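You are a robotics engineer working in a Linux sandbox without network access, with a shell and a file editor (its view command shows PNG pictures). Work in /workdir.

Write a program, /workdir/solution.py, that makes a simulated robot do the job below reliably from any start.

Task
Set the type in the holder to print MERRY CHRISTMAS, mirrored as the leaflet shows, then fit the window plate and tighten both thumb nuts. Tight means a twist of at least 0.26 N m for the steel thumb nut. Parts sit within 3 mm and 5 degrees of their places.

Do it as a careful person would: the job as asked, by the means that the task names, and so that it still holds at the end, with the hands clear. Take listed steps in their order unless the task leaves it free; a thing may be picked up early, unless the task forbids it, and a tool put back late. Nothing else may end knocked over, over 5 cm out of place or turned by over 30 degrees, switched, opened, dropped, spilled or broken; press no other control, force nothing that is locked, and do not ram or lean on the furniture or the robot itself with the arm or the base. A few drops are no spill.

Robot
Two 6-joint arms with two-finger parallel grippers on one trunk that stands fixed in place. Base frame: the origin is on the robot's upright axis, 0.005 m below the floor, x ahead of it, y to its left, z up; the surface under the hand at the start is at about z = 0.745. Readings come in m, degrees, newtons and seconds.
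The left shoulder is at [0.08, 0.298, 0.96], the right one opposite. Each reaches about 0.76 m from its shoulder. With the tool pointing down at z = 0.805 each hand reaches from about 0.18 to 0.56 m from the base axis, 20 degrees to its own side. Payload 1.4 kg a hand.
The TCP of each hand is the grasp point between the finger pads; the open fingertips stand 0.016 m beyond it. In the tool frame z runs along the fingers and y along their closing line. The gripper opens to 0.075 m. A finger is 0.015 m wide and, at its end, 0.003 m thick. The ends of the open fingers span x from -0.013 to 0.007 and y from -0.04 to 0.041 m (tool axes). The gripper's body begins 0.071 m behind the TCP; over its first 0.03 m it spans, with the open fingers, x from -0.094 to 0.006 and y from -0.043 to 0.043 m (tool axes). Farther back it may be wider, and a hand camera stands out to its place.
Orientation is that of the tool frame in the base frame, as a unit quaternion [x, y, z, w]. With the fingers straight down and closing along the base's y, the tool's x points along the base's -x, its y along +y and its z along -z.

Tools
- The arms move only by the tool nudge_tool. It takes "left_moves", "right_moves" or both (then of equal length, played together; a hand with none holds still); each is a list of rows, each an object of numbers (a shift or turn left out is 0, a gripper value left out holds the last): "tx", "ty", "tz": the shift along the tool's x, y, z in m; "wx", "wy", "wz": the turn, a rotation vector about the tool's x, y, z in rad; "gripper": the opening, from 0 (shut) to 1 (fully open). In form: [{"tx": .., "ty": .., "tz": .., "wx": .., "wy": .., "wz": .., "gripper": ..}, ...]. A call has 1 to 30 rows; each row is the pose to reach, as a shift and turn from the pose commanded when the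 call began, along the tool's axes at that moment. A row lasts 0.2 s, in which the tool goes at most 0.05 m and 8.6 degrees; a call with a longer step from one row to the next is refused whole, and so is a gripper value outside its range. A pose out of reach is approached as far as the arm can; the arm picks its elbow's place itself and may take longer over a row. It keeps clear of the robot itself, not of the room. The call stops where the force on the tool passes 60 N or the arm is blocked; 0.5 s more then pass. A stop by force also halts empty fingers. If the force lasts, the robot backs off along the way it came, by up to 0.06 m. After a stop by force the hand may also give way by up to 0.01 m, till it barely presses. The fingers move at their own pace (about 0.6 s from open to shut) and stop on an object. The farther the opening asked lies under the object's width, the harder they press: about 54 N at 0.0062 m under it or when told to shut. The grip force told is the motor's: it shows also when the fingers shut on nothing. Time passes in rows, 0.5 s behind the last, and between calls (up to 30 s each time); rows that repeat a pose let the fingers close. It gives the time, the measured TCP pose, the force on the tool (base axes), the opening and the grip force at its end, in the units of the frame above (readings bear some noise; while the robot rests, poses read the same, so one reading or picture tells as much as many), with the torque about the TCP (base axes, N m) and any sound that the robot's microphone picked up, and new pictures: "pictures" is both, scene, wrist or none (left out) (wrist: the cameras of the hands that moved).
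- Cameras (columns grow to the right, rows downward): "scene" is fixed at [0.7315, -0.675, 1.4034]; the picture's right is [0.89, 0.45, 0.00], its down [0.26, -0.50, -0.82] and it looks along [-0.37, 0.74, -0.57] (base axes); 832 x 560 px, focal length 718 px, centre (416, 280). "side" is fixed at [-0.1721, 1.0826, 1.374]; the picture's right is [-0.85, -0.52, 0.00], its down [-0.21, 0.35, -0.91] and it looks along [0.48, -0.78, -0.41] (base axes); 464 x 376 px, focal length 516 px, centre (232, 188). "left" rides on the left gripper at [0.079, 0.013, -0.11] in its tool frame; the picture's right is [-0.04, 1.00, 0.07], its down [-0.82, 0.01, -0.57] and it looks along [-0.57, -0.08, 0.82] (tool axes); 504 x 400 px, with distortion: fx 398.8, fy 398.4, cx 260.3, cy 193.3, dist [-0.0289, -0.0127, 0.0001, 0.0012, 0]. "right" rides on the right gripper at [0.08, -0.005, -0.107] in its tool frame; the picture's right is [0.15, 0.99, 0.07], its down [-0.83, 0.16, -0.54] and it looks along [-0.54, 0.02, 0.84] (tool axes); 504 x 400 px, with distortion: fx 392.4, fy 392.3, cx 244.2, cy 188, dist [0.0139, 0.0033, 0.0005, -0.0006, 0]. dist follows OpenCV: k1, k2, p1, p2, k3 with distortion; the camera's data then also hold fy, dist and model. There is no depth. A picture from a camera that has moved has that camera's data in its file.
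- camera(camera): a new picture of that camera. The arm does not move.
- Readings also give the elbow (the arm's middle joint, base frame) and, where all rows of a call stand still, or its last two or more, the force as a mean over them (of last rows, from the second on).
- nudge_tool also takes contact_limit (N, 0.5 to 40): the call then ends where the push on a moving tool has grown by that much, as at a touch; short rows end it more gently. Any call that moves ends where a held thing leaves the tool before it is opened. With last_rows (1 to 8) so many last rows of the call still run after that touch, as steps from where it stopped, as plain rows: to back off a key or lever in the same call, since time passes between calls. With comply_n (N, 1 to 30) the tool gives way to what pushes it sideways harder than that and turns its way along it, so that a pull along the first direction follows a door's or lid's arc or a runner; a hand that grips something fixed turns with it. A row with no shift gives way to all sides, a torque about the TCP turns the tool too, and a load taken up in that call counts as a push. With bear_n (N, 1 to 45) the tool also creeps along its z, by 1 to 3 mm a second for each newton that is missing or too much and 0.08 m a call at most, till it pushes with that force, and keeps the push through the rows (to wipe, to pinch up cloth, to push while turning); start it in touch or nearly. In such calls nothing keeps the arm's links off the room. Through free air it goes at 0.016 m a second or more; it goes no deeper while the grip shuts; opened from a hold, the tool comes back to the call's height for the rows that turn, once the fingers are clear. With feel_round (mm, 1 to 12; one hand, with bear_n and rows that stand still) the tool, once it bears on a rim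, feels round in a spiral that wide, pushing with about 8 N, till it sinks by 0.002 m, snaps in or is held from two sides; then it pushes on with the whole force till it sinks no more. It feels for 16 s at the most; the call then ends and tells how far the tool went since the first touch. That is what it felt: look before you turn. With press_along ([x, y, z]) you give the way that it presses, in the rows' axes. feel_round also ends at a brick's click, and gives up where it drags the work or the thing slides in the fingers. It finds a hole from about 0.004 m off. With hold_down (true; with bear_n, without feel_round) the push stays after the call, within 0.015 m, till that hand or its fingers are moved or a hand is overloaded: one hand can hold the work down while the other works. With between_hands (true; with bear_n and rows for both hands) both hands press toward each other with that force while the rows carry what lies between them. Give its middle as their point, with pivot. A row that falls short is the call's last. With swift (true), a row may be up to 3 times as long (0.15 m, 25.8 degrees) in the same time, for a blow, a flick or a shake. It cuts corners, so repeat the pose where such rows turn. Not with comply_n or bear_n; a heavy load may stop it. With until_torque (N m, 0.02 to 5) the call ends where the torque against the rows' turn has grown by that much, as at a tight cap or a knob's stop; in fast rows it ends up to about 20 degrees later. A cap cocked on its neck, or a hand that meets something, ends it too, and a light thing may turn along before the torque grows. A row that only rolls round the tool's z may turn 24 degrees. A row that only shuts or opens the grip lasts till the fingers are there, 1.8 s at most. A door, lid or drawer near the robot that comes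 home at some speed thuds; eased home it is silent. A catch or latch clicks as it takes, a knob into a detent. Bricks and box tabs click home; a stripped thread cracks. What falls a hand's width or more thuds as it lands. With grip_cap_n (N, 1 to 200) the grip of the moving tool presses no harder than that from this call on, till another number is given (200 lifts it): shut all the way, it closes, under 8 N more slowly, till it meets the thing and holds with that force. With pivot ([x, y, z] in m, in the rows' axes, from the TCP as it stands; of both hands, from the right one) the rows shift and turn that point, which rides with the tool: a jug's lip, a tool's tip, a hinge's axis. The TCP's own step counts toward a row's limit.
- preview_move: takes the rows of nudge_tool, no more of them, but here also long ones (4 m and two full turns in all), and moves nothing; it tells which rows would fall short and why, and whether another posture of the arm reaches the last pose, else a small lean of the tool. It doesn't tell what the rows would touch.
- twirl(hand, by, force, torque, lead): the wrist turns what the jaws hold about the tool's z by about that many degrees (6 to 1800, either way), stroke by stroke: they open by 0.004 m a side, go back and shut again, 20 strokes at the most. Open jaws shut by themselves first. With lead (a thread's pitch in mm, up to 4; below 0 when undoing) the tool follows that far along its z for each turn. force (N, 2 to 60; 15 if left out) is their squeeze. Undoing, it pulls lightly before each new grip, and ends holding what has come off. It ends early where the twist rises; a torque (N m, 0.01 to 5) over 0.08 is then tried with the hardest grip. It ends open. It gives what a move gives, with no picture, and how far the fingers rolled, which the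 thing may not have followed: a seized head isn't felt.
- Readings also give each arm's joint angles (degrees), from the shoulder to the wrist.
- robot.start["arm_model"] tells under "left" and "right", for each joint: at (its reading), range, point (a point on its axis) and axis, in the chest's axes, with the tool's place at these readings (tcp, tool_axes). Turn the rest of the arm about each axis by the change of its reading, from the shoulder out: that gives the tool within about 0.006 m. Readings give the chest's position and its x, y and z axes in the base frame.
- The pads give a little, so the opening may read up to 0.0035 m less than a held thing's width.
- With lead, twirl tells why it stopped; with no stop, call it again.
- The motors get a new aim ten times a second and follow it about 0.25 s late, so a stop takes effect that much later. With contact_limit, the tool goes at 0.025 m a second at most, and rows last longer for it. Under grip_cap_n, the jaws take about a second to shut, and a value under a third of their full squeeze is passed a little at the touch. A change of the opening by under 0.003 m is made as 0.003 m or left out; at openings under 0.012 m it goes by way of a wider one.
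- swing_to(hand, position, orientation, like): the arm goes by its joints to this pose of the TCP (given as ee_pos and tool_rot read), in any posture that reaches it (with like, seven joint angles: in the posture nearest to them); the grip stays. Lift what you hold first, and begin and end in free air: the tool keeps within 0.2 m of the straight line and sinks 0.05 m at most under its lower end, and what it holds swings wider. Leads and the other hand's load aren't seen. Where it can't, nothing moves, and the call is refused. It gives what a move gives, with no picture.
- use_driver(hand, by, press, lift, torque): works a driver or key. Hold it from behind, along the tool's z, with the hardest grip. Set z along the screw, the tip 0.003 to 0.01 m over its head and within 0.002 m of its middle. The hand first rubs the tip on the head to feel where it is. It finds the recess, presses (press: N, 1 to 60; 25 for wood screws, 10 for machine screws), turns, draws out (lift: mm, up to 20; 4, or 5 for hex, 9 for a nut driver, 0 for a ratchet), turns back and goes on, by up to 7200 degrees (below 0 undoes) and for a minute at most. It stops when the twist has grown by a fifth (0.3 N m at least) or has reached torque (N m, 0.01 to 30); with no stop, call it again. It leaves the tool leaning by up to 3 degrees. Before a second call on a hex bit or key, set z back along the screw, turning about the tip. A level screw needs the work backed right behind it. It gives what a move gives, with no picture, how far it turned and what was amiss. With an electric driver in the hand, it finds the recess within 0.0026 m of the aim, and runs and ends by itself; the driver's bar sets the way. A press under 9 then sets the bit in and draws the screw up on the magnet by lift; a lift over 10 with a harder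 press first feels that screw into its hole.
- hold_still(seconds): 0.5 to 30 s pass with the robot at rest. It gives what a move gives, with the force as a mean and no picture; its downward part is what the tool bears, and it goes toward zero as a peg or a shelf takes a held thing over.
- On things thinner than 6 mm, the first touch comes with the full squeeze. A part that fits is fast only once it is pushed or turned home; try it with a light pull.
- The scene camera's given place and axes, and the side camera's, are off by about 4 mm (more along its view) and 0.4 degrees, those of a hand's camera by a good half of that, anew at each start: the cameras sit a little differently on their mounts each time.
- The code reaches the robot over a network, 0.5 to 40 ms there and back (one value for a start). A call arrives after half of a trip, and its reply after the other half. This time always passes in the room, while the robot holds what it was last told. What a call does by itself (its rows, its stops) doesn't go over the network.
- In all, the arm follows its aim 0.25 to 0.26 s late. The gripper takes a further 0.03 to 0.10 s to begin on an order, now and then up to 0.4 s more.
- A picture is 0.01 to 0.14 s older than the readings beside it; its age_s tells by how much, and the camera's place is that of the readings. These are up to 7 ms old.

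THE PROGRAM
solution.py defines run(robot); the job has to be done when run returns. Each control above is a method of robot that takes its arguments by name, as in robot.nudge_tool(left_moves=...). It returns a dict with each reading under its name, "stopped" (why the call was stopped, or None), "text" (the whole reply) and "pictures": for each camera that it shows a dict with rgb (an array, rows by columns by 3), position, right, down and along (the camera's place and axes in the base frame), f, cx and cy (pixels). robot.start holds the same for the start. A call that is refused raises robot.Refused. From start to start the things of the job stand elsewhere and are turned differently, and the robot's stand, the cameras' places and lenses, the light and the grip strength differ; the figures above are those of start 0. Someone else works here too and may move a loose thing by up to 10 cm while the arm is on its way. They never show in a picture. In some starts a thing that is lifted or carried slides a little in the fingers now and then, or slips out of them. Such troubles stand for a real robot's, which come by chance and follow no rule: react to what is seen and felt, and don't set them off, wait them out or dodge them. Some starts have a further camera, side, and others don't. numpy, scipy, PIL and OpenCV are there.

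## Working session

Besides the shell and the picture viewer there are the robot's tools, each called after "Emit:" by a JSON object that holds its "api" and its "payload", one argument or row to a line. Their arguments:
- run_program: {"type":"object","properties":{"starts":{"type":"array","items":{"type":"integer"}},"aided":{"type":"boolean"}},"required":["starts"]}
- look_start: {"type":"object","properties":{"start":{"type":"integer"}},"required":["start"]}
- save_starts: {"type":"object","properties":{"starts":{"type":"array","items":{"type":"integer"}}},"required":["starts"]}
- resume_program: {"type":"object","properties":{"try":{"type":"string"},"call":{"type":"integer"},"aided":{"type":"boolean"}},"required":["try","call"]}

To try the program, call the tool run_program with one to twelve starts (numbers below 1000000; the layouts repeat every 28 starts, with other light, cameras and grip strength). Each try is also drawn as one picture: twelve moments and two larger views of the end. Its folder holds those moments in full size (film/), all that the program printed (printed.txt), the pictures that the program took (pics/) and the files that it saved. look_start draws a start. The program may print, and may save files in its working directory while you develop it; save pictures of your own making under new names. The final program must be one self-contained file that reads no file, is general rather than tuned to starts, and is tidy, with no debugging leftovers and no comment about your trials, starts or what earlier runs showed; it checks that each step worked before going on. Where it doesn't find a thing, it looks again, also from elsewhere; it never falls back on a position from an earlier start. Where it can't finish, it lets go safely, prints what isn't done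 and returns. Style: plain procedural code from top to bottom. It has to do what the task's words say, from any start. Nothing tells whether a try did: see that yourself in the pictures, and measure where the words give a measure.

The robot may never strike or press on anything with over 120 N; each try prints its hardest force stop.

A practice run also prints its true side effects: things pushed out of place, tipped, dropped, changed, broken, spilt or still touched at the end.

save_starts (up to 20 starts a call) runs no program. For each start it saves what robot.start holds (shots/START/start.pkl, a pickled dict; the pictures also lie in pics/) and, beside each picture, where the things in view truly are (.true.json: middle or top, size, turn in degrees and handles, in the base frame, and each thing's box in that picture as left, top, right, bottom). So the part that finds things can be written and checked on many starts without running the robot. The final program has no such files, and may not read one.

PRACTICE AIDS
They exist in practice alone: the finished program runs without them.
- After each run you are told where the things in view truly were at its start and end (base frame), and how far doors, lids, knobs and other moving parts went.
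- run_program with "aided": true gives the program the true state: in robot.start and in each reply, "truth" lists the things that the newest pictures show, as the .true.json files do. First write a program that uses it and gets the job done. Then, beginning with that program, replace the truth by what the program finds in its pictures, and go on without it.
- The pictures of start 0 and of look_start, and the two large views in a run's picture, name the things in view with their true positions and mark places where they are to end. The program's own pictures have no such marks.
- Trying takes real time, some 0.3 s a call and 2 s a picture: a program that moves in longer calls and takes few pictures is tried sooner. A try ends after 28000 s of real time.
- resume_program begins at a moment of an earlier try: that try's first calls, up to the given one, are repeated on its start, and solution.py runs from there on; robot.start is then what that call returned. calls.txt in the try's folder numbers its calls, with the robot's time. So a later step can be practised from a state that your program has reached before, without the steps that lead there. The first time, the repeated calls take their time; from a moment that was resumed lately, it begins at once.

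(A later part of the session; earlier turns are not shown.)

View /tmp/a.png

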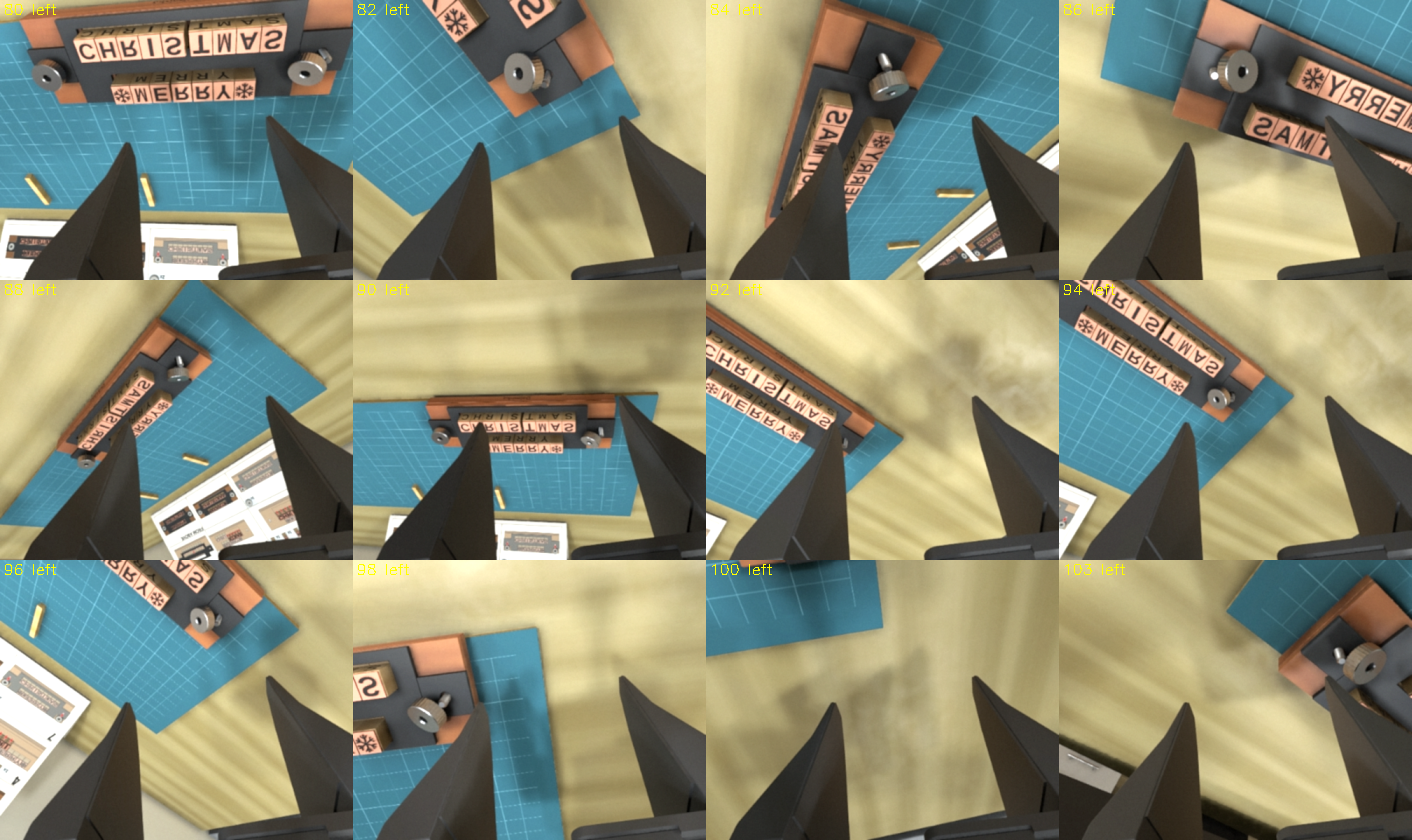

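```bash
cd /workdir; cat src/a_head.py src/g_recognise.py src/h_survey.py
```

```text
"""Set the type MERRY CHRISTMAS in its holder, fit the window plate and tighten both thumb nuts."""
import contextlib
import functools
import itertools

import cv2
import numpy as np
from numpy.lib.stride_tricks import sliding_window_view
from numpy.linalg import inv, norm
from scipy.optimize import least_squares
from scipy.spatial.transform import Rotation

MM, DEG = 0.001, np.pi / 180

# The far and the near row, each from the robot's right to its left, as the leaflet shows them. * is a snowflake.
ROWS = ("*MERRY*", "CHRISTMAS")
EITHER_WAY = "I*"
# The twist of a tight nut, the most that the wrist's friction adds to its reading, and the reading to aim for, in N m.
TIGHT, ROLL_FRICTION, FIRM = 0.26, 0.17, 0.58

# The robot. Both arms are reckoned with the same joint signs, from an upright upper arm and a level forearm.
HANDS = ("left", "right")
OTHER = {"left": "right", "right": "left"}
SIDE = {"left": 1, "right": -1}
SHOULDER = {hand: np.array([0.06, 0.3 * SIDE[hand], 0.96]) for hand in HANDS}
JOINT_AXES = (2, 1, 1, 1, 0, 2)
LINKS = np.array([[0.02, 0, 0], [0, 0, 0.264], [0.245, 0, 0.06], [0, 0, -0.074], [0, 0, 0], [-0.044, 0, -0.1663]])
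JOINT_RANGE = np.array([[-140, -86, -71, -176, -86, -116], [140, 116, 83, -4, 86, 116]]) * DEG
JOINT_ZEROS = np.array([0, 0, 90, 90, 90, 0])
JOINT_SIGNS = {hand: np.array([-side, 1, 1, 1, side, side]) for hand, side in SIDE.items()}
STRAIGHT_ELBOW = -76.2 * DEG
LINK_MASS = (0, 1.3, 1.0, 0.45, 0.4, 0.6)
LINK_CENTRE = np.array([[0, 0, 0], [0, 0, 0.13], [0.12, 0, 0.03], [0.04, 0, -0.074], [0, 0, -0.035], [0, 0, -0.076]])
SAG = np.array([0, 0.06, -0.03, 0.55, 0.75, 0]) * DEG
PLAY = np.array([0.14, 0, 0, 0, 0, 0]) * DEG
LAG = np.array([0.1, 0.1, 0.07, 0.26, 0.27, 0.26])
FRICTION = np.array([0.6, 0.55, 0.55, 0.87, 0.93, 0.9]) * DEG
LOAD_FRICTION = np.array([0, 0.12, 0.1, 0, 0, 0]) * DEG
DROOP = np.array([0, -0.029, -0.025, 0, 0, 0]) * DEG
STIFFNESS = np.array([70, 60, 70, 5, 5, 5])
ERROR_SPREAD = np.r_[0.003, 0.003, 0.012, np.array([0.2, 0.3, 0.6, 0.3, 0.4, 0.6, 4, 3, 4]) * DEG, [0.25] * 6]
MOUNT_SPREAD = np.repeat((0.002, 0.25 * DEG), 3)
FULL_OPENING, GAPE = 0.075, 0.014
TIP, PADS = np.array([0, 0, 0.016]), np.array([-0.002, 0, 0.016])
WEIGHTS = {"block": 0.06, "nut": 0.4, "plate": 1.3}

# The work is reckoned in a frame in which the mat's top has this height; each arm is calibrated to that frame.
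MAT_TOP = 0.748
TABLE_TOP = MAT_TOP - 0.008
TRAVEL_HEIGHT = MAT_TOP + 0.09

arms = {}
world = {}


class Unfinished(Exception):
    """A step of the job could not be done."""


# ---------------------------------------------------------------- recognising things

def visible(view, points):
    """Which points on the table are in a view, and behind neither the hand nor the robot's pedestal."""
    lines = view["pose"][:3, 3] - points
    share = np.minimum((0.88 - points[..., 2]) / lines[..., 2], 1)
    return (sample(view["free"], project(view, points)) > 0.99) & (points[..., 0] + share * lines[..., 0] > 0.162)


def shows(view, place, size=0.014):
    return visible(view, place + CORNERS * size).all()


def best_views(views, place, count):
    def quality(view):
        line = view["pose"][:3, 3] - place
        return line[2] / norm(line) ** 2.5 * (1 if shows(view, place) else 0.3)
    return sorted((view for view in views if shows(view, place, 0.004)), key=quality)[::-1][:count]


def evened(rows):
    rows = rows - rows.mean(-1, keepdims=True)
    return rows / (norm(rows, axis=-1, keepdims=True) + 1e-6)


DISC = np.hypot(*np.mgrid[-8:9, -8:9]) < 8.6


@functools.cache
def face_patterns():
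    """Every type face at every turn of 6 degrees, one pixel to the unit, rows along x."""
    names, patterns = list(itertools.product(FACES, np.arange(0, 360, 6) * DEG)), []
    soft = {sign: cv2.GaussianBlur(np.float32(ink(sign)), (0, 0), 8) for sign in FACES}
    for sign, yaw in names:
        patterns.append(-sample(soft[sign], apply(spin(2, -yaw), level_grid((-8, -8), (9, 9), 0, 1.0)[DISC])[:, :2] * 10 + 100))
    return names, evened(np.array(patterns))


def read_face(view, frame, reach):
    """The type face that fits best near the origin of a frame, in its xy plane: likeness, sign and block pose."""
    unit, (names, patterns) = world["unit"], face_patterns()
    size = round(reach / unit) + 8
    grid = level_grid((-size, -size), (size + 1, size + 1), 0, 1.0) * unit
    windows = sliding_window_view(sample(view["rgb"], project(view, apply(frame, grid)))[..., 0], DISC.shape)[..., DISC]
    contrast = np.minimum(windows.std(-1) / (0.13 * windows.mean(-1) + 1), 1)
    likeness = (evened(windows) * contrast[..., None]).reshape(-1, DISC.sum()) @ patterns.T
    where, which = np.unravel_index(likeness.argmax(), likeness.shape)
    (x, y, _), (sign, yaw) = grid[8:-8, 8:-8].reshape(-1, 3)[where], names[which]
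    return likeness.max(), sign, frame @ shift(x, y, -FACE_HEIGHT * unit) @ spin(2, yaw)


def proof(view, block):
    """How clearly (up to 1) the view shows a type face where the block's should be; below 0 if it is not that face."""
    likeness, sign, pose = read_face(view, block["pose"] @ shift(0, 0, FACE_HEIGHT * world["unit"]), 0.002)
    right = sign == block["sign"] and (sign in "HIS*" or pose[:3, 0] @ block["pose"][:3, 0] > 0.9)
    return likeness if right else -likeness


def right_way_round(views, block):
    """An H or an S looks nearly the same when turned round; a finer look at its face tells which way it stands."""
    points = apply(block["pose"], level_grid((-13, -14), (13, 14), FACE_HEIGHT, 0.2) * world["unit"])
    faces = [np.float32(sample(view["rgb"], project(view, points))[..., 0]) for view in views]
    pattern = -cv2.GaussianBlur(np.float32(ink(block["sign"])), (0, 0), 7).T[34:167:2, 20:181:2]
    likeness = [sum(cv2.matchTemplate(face, way, cv2.TM_CCOEFF_NORMED).max() ** 4 for face in faces)
                for way in (pattern, cv2.flip(pattern, -1))]
    return dict(block, pose=block["pose"] @ spin(2, np.pi * np.argmax(likeness)))


def search_outline(views, shape, poses, reach, step=MM):
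    """Try each pose at all level shifts within reach. Gives (merit, best shifted pose) for each, the best first."""
    centre, reach, rim = apply(poses[0], shape["middle"]), round(reach / step), round((shape["radius"] + 0.024) / step)
    grid = centre + level_grid([-reach - rim] * 2, [reach + rim + 1] * 2, 0, 1.0) * step
    angles = np.arange(12) * 15 * DEG
    totals, counts = np.zeros((len(poses), 2 * reach + 1, 2 * reach + 1)), np.full(len(poses), 15)
    for view in views:
        eye, pixels = view["pose"][:3, 3], project(view, grid)
        maps = edge_merit(view, pixels, np.c_[np.cos(angles), np.sin(angles)][:, None, None], False)
        windows = sliding_window_view(maps, totals.shape[1:], axis=(1, 2))
        for k, pose in enumerate(poses):
            points, _, normals = edge_pixels(view, in_sight(view, shape, pose), pose)
            level = eye + (points - eye) * ((centre[2] - eye[2]) / (points[:, 2:] - eye[2]))
            row, column = np.clip(np.round((level - centre)[:, :2] / step).astype(int) + rim, 0, 2 * rim).T
            direction = np.round(np.arctan2(normals[:, 1], normals[:, 0]) / angles[1]).astype(int) % 12
            totals[k] += cv2.dilate(windows[direction, row, column].sum(0), np.ones((3, 3)))
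            counts[k] += len(points)
    shifts = square_shifts(reach * step, step)
    found = [(total.max() / count, shift(*shifts[cv2.blur(total, (3, 3)).argmax()]) @ pose)
             for total, count, pose in zip(totals, counts, poses)]
    return sorted(found, key=lambda one: -one[0])


def refine(views, thing, tilt=0.003, covers=()):
    """Fit a thing that rests on the table in several views, which may disagree by a few millimetres."""
    shape, pose, shifts = thing["shape"], thing["pose"], square_shifts(0.003, 0.00075)
    for reaches in ((3, 2), (2, 1.5)):
        own = np.array([shifts[merits([view], shape, pose, shifts, covers).argmax()] for view in views])
        pose, shifts = shift(*own.mean(0)) @ pose, square_shifts(0.0006, 0.0003)
        views = [dict(view, pose=shift(*own.mean(0) - move) @ view["pose"]) for view, move in zip(views, own)]
        pose = fit(views, shape, pose, (0.005, 0.005, 0.0002 + tilt / 100, tilt, tilt, 0.1), reaches, covers)[0]
    return dict(thing, pose=pose, merit=merit(views, shape, pose, covers))


def is_over_holder(place):
    return np.all(np.abs(apply(inv(world["holder"]["pose"]), place)[:2]) < np.array([132, 44]) * world["unit"])


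def slopes_at(place):
    """The ways a thing may rest at a place, as turn and floor height: level or, at an edge, leaning."""
    def leaning(toward, angles, floor):
        return [(pose_of(np.zeros(3), turn(np.cross(UP, toward) * angle * DEG)), floor) for angle in angles]

    ways, holder = [(np.eye(4), floor_at(place))], world["holder"]["pose"]
    if abs(off_mat(place)) < 0.028 or leaflet_room(place) < 0.04:
        outward = (off_mat(place + MM * np.eye(3)) - off_mat(place)) / MM
        ways = [(np.eye(4), MAT_TOP)] + leaning(outward, (0, 22, 42), TABLE_TOP)
    if is_over_holder(place):
        ways += [(np.eye(4), holder[2, 3])] + leaning(holder[:3, 1], (0, 16, -16), holder[2, 3] - POCKET_DEPTH * world["unit"])
    return ways


def oddness(thing):
    """How unlikely a thing's pose is, for leaning, for being sunk in the mat or for hanging beside it."""
    lean, beyond = 1 - np.abs(thing["pose"][2, :3]).max(), off_mat(middle_of(thing))
    on_mat = apply(thing["pose"], thing["shape"]["corners"])[:, 2].min() > MAT_TOP - 0.004
    return 0.25 * lean + 12 * np.clip(beyond if on_mat else 0.009 * (lean < 0.02) - beyond, 0, 0.008)


def standing_block(views, place, reach):
    """The standing or leaning block that is best borne out near a place (or None), and whether it is beyond doubt."""
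    guesses = []
    for slope, floor in slopes_at(place):
        top = floor + world["unit"] * (FACE_HEIGHT if slope[2, 2] == 1 else 31)
        readings = [read_face(view, shift(place[0], place[1], top) @ slope, reach) for view in views]
        for sign in {sign for likeness, sign, _ in readings if likeness > 0.74}:
            likeness, _, pose = max((reading for reading in readings if reading[1] == sign), key=lambda one: one[0])
            for yaw in np.arange(3 if sign == "*" else 1) * 60 * DEG:
                block = refine(views, thing_of("block", pose @ spin(2, yaw), sign), 0.003 if slope[2, 2] == 1 else 0.1)
                guesses.append((block["merit"] + likeness + 0.1 * (sign == "*") - oddness(block) / 2, block))
    score, block = max((guess for guess in guesses if is_new(views, guess[1])), key=lambda one: one[0], default=(0, None))
    block = right_way_round(views, block) if block and block["sign"] in "HS" else block
    dbg("   standing", score, block and (block["sign"], round(block["merit"], 2)))
    return block if score > 1.2 else None, score > 1.44


def best_resting(views, kind, lies, place, reach):
    """The thing of a kind that is best borne out near a place, lying in one of the given ways."""
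    shape, slopes = thing_of(kind, None)["shape"], slopes_at(place)
    poses = [resting(shape, slope @ lie, place, floor) for slope, floor in slopes for lie in lies]
    guesses = [refine(views, thing_of(kind, pose), 0.1 if len(slopes) > 1 else 0.003)
               for _, pose in search_outline(views, shape, poses, reach)[:2 + len(slopes)]]
    return max(guesses, key=lambda thing: thing["merit"] - oddness(thing))


def failures_near(place):
    return sum(norm(failed[:2, 3] - place[:2]) < 0.04 for failed in world["failed"])


def identify(views, place, reach):
    """The block or nut that close views show near a place, or None. Where grips have failed, it has to show better."""
    least = 0.4 + 0.03 * min(failures_near(place), 4)
    nut = best_resting(views, "nut", [np.eye(4)], place, reach)
    dbg("   nut", nut["merit"])
    if not open_slots():
        return nut if nut["merit"] > least + 0.05 and is_new(views, nut) else None
    block, sure = standing_block(views, place, reach)
    if sure:
        return block
    if nut["merit"] > 0.65 and is_new(views, nut):
        return nut
    yaws = spin(2, np.arange(0, 360, 12) * DEG)
    guesses = [best_resting(views, "block", lies, place, reach)
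               for lies in (yaws[:15], yaws @ spin(1, 90 * DEG), yaws @ spin(0, 98 * DEG))]
    dbg("   lying", np.array([guess["merit"] for guess in guesses]))
    guesses.append(dict(nut, merit=nut["merit"] - 0.1))
    if block:
        guesses[0] = dict(block, merit=max(block["merit"], guesses[0]["merit"]) + 0.03)
    return max((one for one in guesses if one["merit"] > least and is_new(views, one)),
               key=lambda one: one["merit"], default=None)


def overhead(views, grid, picture_of, share):
    """For each grid point, the value that this share of the views that show it stay under."""
    layers = []
    for view in views:
        lines = view["pose"][:3, 3] - grid
        good = visible(view, grid) & (norm(lines, axis=-1) < 1.9 * lines[..., 2])
        layers.append(np.where(good, sample(picture_of(view), project(view, grid)), np.inf))
    layers = np.sort(layers, axis=0)
    rank = (share * (np.isfinite(layers).sum(0) - 1)).astype(int)
    return np.nan_to_num(np.take_along_axis(layers, rank[None], 0)[0], posinf=np.nan)


def largest_oblong(mask, grid):
    """Pose (x along the long side, toward the robot's right) and half size of the largest patch of a mask."""
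    outlines = cv2.findContours(cv2.morphologyEx(np.uint8(mask), cv2.MORPH_OPEN, np.ones((3, 3))),
                                cv2.RETR_EXTERNAL, cv2.CHAIN_APPROX_NONE)[0]
    if not outlines:
        raise Unfinished("the mat was not found")
    column, row = max(outlines, key=cv2.contourArea)[:, 0].T
    (x, y), size, angle = cv2.minAreaRect(np.float32(grid[row, column, :2] / MM))
    yaw = wrap((angle + 90 * (size[0] > size[1])) * DEG, np.pi) - np.pi / 2
    return shift(x * MM, y * MM, grid[0, 0, 2]) @ spin(2, yaw), np.sort(size)[::-1] * MM / 2 + 0.002


def mat_coloured(views, grid):
    tint = overhead(views, grid, lambda view: redness(view["rgb"]), 0.5)
    green, other = np.nanpercentile(tint, (10, 70))
    return tint < 0.6 * green + 0.4 * other


def find_mat(views):
    grid = level_grid((0.2, -0.65), (0.9, 0.65), MAT_TOP, 0.003)
    world["mat"], world["mat size"] = largest_oblong(mat_coloured(views, grid), grid)


def find_leaflet(views):
    """The white leaflet behind the mat: a pose at the middle of its foot, and its half length."""
    strip = level_grid((-0.44, 0.016), (0.44, 0.07), TABLE_TOP - MAT_TOP, 0.002) + [0, world["mat size"][1], 0]
    points = apply(world["mat"], strip)
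    blue = np.nan_to_num(overhead(views, points, lambda view: view["rgb"][..., 2], 0.5))
    foot = (blue[:, 3:] - blue[:, :-3]).sum(0).argmax()
    pale = overhead(views, points, lambda view: np.float32(view["rgb"][..., 2] / (view["rgb"][..., 0] + 5.0)), 0.5)
    profile = np.nan_to_num(pale, nan=np.nanmedian(pale))[:, foot + 2:foot + 18].mean(1)
    rise = np.convolve(np.pad(profile, 10, "edge"), np.repeat((1, -1), 10), "valid")
    spans = [(a, b) for a, b in itertools.combinations(range(len(strip)), 2) if 180 < b - a < 250]
    left, right = max(spans, key=lambda span: rise[span[0]] - rise[span[1]])
    ends = strip[[left, right - 1], foot]
    world["leaflet"], world["leaflet size"] = world["mat"] @ shift(*ends.mean(0)), norm(ends[1] - ends[0]) / 2


def find_plate(views):
    """The dark plate, lying on its battens or anywhere else."""
    unit, grid = world["unit"], level_grid((0.15, -0.55), (0.85, 0.55), MAT_TOP + 0.01, 0.004)
    light = overhead(views, grid, lambda view: view["rgb"].max(2) / np.median(view["rgb"][:150].max(2)), 0.5)
    dark = np.float32((light < 0.6) & ~mat_coloured(views, grid) & in_work_area(grid))
    patch, shape, spots = level_grid((-0.16, -0.16), (0.161, 0.161), 0, 0.004), plate_shape(unit), []
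    for yaw in np.arange(0, 180, 4) * DEG:
        x, y, _ = np.abs(apply(spin(2, -yaw), patch)).transpose(2, 0, 1) / unit
        inside, ring = (x < 98) & (y < 40) | (x < 134) & (y < 17), (x < 160) & (y < 65)
        score = cv2.filter2D(dark, -1, inside / inside.sum() - ring / ring.sum()) * (grid[..., 0] > 0.25)
        spots.append((score.max(), shift(*grid.reshape(-1, 3)[score.argmax()]) @ spin(2, yaw)))
    guess = max(spots, key=lambda spot: spot[0])[1]
    views = sorted(views, key=lambda view: -len(in_sight(view, shape, guess)) / norm((view["pose"] - guess)[:3, 3]) ** 2)[:6]
    spread = (0.01, 0.01, 0.008, 0.05, 0.05, 0.1)
    poses = [fit(views, shape, above(guess, up) @ spin(2, yaw), spread, (14, 10, 6, 4, 3, 2))[0]
             for yaw in (0, np.pi) for up in (-0.014, 0, 0.02, 0.033)]
    plates = [dict(thing_of("plate", pose), merit=merit(views, shape, pose)) for pose in poses]
    return max(plates, key=lambda plate: plate["merit"])


def in_work_area(points, margin=0.17):
    """Which points lie on the mat or within a margin round it, and not at the leaflet or the robot."""
    along, across, _ = np.moveaxis(apply(inv(world["mat"]), points), -1, 0)
    half_length, half_depth = world["mat size"]
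    aside, past, _ = np.moveaxis(apply(inv(world["leaflet"]), points), -1, 0)
    return (np.abs(along) < half_length + margin) & (across > -half_depth - margin - 0.05) & (points[..., 0] > 0.16) \
        & (past < np.where(np.abs(aside) < world["leaflet size"] + 0.02, -0.02, 0.07))


def clutter(view):
    """Where a picture has edges of several directions close together; the mat's fine lines do not count."""
    red = cv2.morphologyEx(np.float32(view["rgb"][..., 0]), cv2.MORPH_OPEN, np.ones((4, 4)))
    red = np.log(cv2.GaussianBlur(red, (0, 0), 1) + 40)
    du, dv = cv2.Sobel(red, -1, 1, 0) / 8, cv2.Sobel(red, -1, 0, 1) / 8
    size = np.hypot(du, dv) + 1e-6
    weight = np.clip(size / 0.01 - 0.7, 0, 2) * view["free"] / size ** 2
    uu, uv, vv = (cv2.GaussianBlur(a * b * weight, (0, 0), 7) for a, b in ((du, du), (du, dv), (dv, dv)))
    return (uu + vv) / 2 - np.hypot((uu - vv) / 2, uv)


def box_distances(points, thing):
    """How far points are from a thing (below 0: inside it)."""
    local, nearest = apply(inv(thing["pose"]), points), np.inf
    for low, high in thing["shape"]["boxes"]:
        beyond = np.maximum(low - local, local - high)
        nearest = np.minimum(nearest, norm(np.maximum(beyond, 0), axis=-1) + np.minimum(beyond.max(-1), 0))
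    return nearest


def is_new(views, thing):
    """Whether a thing is neither inside nor mostly behind a known one, nor a part of the white leaflet.

    A nut has to show its dark hole."""
    middle = middle_of(thing)
    hidden = sum(shows(view, middle, 0) and not shows(past_things(view), middle, 0) for view in views)
    if any(box_distances(middle, other) < 0.006 for other in world["things"]) or hidden > 1 and not is_over_holder(middle):
        return False
    if thing["kind"] == "nut":
        shown = max(merits([view], hole_shape(world["unit"], radius), thing["pose"], square_shifts(0.004, 0.0005)).max()
                    for view in views for radius in (3, 3.5, 4))
        dbg("   hole", shown)
        return leaflet_room(middle) > 0.004 and shown + thing["merit"] > 1.22 - 0.03 * world["searches"]
    colours = [sample(view["rgb"], project(view, middle + CORNERS * 0.004)) for view in views]
    white = sum(np.mean(rgb[:, 2] > 0.79 * rgb[:, 0]) for rgb in colours) > len(views) / 2
    return leaflet_room(middle) > (0.035 if white else 0.002)


def past_things(view):
    """The view without the parts in which known things are."""
    free = view["free"].copy()
    for thing in world["things"]:
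        if apply(inv(view["pose"]), middle_of(thing))[2] > 0.05:
            blot(free, project(view, apply(thing["pose"], thing["shape"]["corners"])))
    return dict(view, free=free)


def unexplained_places(views, low, high):
    """Places between two corners where something small lies that is not among the known things, the likeliest first.

    Those far from the mat count only once something has been missed."""
    grid = level_grid(low, high, MAT_TOP + 0.012, 0.004)
    busy = np.nan_to_num(overhead([past_things(view) for view in views], grid, clutter, 0.3))
    busy = cv2.GaussianBlur(busy * in_work_area(grid, 0.17 + 0.15 * world["searches"]), (0, 0), 1.5)
    peaks = (busy > 0.07) & (busy == cv2.dilate(busy, np.ones((9, 9))))
    dbg("  busy", np.sort(busy[peaks])[::-1])
    return grid[peaks][np.argsort(-busy[peaks] * (1 + in_work_area(grid[peaks])))]


# ---------------------------------------------------------------- surveying the table

def covering_poses(targets, distance, times):
    """Tool poses of each hand from which every target point is seen so many times."""
    options = []
    for hand in HANDS:
        arm = arms[hand]
        free = cv2.erode(past_fingers(hand, FULL_OPENING), np.ones((33, 33)))
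        own = targets[targets[:, 1] * SIDE[hand] > -0.05]
        for aim in own[::1 + len(own) // 60]:
            for pose in viewpoints(hand, aim, [distance], np.arange(0, 31, 10) * DEG, np.arange(-90, 91, 45) * DEG)[0]:
                camera = pose @ arm["camera"]
                lines = camera[:3, 3] - targets
                shown = visible(dict(arm["optics"], pose=camera, free=free), targets) \
                    & (norm(lines, axis=1) < np.minimum(1.3 * distance, 1.6 * lines[:, 2]))
                if pose[0, 3] < world["back"] - 0.13:
                    options.append((hand, pose, camera[:3, 3], shown))
    chosen, need = {hand: [] for hand in HANDS}, np.full(len(targets), times)
    while options:
        hand, pose, eye, shown = max(options, key=lambda option: (need[option[3]] ** 2).sum())
        if (need[shown] ** 2).sum() < 1 + len(targets) / 100:
            break
        chosen[hand].append(pose)
        need = np.maximum(need - shown, 0)
        options = [option for option in options if norm(option[2] - eye) > 0.05]
    return chosen


def tour(hand, poses):
    """Take a picture from each of the poses, the nearest first."""
    poses = list(poses)
    while poses:
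        work_with(hand)
        poses.sort(key=lambda pose: -norm(offset(pose, tool(hand)) * np.repeat((3, 1), 3)))
        travel(hand, poses.pop(), FULL_OPENING)
        yield look(hand)


def close_views(points, count, hand=None):
    """Pictures of a place, or of several points, from near by: the first from above, the others from other sides."""
    points = np.atleast_2d(points)
    place = points.mean(0)
    hand = hand or ("left" if place[1] > 0 else "right")
    poses, _ = viewpoints(hand, place, (0.2, 0.24, 0.28), np.arange(-10, 41, 10) * DEG, np.arange(-150, 151, 15) * DEG)
    poses = poses[leaflet_room(hand_places(hand, poses, FULL_OPENING)).min(1) > 0.02]
    if not len(poses):
        return []
    cameras, free = poses @ arms[hand]["camera"], cv2.erode(past_fingers(hand, FULL_OPENING), np.ones((21, 21)))
    shown = np.array([visible(dict(arms[hand]["optics"], pose=camera, free=free), points).mean() for camera in cameras])
    lines = cameras[:, :3, 3] - place
    distance = norm(lines, axis=1)
    lines /= distance[:, None]
    quality = lines[:, 2] - 2 * distance + 2 * shown
    chosen = [quality.argmax()]
    while len(chosen) < count:
        apart = norm(lines[:, None] - lines[chosen], axis=2).min(1)
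        chosen.append((quality + apart.clip(0, 0.6) + 3 * apart.clip(0, 0.2)).argmax())
    return list(tour(hand, poses[chosen]))


def things_of(kind):
    return [thing for thing in world["things"] if thing["kind"] == kind]


def seated_things():
    return [thing for thing in world["things"] if "seat" in thing]


def loose_things(kinds=("block", "nut")):
    return [thing for thing in world["things"] if thing["kind"] in kinds and "seat" not in thing]


def likeliest(kind):
    return sorted(loose_things([kind]), key=lambda thing: -thing["merit"])


def forget(thing):
    world["things"] = [other for other in world["things"] if other is not thing]


def all_found(least=0.52):
    sure = [thing["kind"] for thing in world["things"] if "seat" in thing or thing.get("merit", 0) > least]
    return sure.count("block") >= len("".join(ROWS)) and sure.count("nut") >= 2


def look_closely(place):
    """Add the unknown block or nut at a place to the known things. Tells whether there is one."""
    views = close_views(place + CORNERS * 0.016, 3)
    thing = views and identify(views, place, 0.028)
    dbg("  inspected", place / MM, thing and (thing["kind"], thing["sign"], thing["merit"], middle_of(thing) / MM, np.arccos(thing["pose"][2, 2].clip(-1, 1)) / DEG))
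    world["things"] += [thing] if thing else []
    return bool(thing)


def search(views, low, high):
    """Add the things between two corners to the known ones, looking closer where the views leave doubt."""
    for _ in range(2 if open_slots() else 0):
        for place in unexplained_places(views, low, high):
            block, sure = standing_block(best_views(views, place, 3), place, 0.016)
            world["things"] += [block] if sure else []
    places, tried = unexplained_places(views, low, high), []
    while len(tried) < 14 and not all_found():
        places = [place for place in places if all(norm(place - other) > 0.016 for other in tried)]
        if not places:
            break
        tried.append(places[0])
        if look_closely(places[0]):
            places = unexplained_places(views, low, high)


def views_of_area(low, high):
    """Pictures of the table between two corners; after each miss they are taken from other, nearer places."""
    targets = level_grid(low, high, MAT_TOP + 0.01, 0.04).reshape(-1, 3)
    poses = covering_poses(targets, 0.31 - 0.015 * world["searches"], 2)
    return [view for hand in HANDS[::-1] for view in tour(hand, poses[hand])]


def find_again(thing):
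    """Look for a block, a nut or the plate that is not as expected: first where it should be, then round about."""
    place = middle_of(thing) * [1, 1, 0] + [0, 0, MAT_TOP + 0.012]
    reach = 0.12 + thing["shape"]["radius"]
    low, high = np.maximum(place[:2] - reach, (0.18, -0.6)), np.minimum(place[:2] + reach, (0.85, 0.6))
    if thing["kind"] == "plate":
        thing.update(find_plate(views_of_area(low, high)))
        return
    forget(thing)
    dbg("  again")
    if not look_closely(place):
        search(views_of_area(low, high), low, high)


def see_mat():
    """Look over the whole table and note where the mat is now; what lies on it has gone with it. Gives the views."""
    views = views_of_area((0.18, -0.56), (world["back"] + 0.03, 0.561))
    riders = [(thing, inv(world["mat"]) @ thing["pose"]) for thing in world["things"] if off_mat(middle_of(thing)) < 0]
    find_mat(views)
    dbg("MAT", world["mat"][:3, 3] / MM, heading(world["mat"]) / DEG, world["mat size"] / MM)
    for thing, pose in riders:
        relocate(thing, world["mat"] @ pose)
    return views


def find_all_again():
    """Forget where the loose blocks and nuts are, and look over the whole table for them."""
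    dbg("FIND ALL AGAIN")
    world["searches"] += 1
    if world["searches"] > 4:
        raise Unfinished("not every part could be found and reached")
    for thing in loose_things():
        forget(thing)
    search(see_mat(), (0.16, -0.6), (0.85, 0.6))


def survey():
    """Look over the whole table and note where everything lies."""
    world["back"] = world["holder"]["pose"][0, 3] + 0.19
    world["holder"] = thing_of("holder", world["holder"]["pose"])
    views = views_of_area((0.18, -0.52), (world["back"] + 0.03, 0.521))
    find_mat(views)
    find_leaflet(views)
    world["plate"] = find_plate(views)
    world["things"] = [world["holder"], world["plate"], thing_of("battens", world["plate"]["pose"])]
    search(views, (0.16, -0.56), (0.85, 0.56))
    if not all_found(0):
        find_all_again()
```

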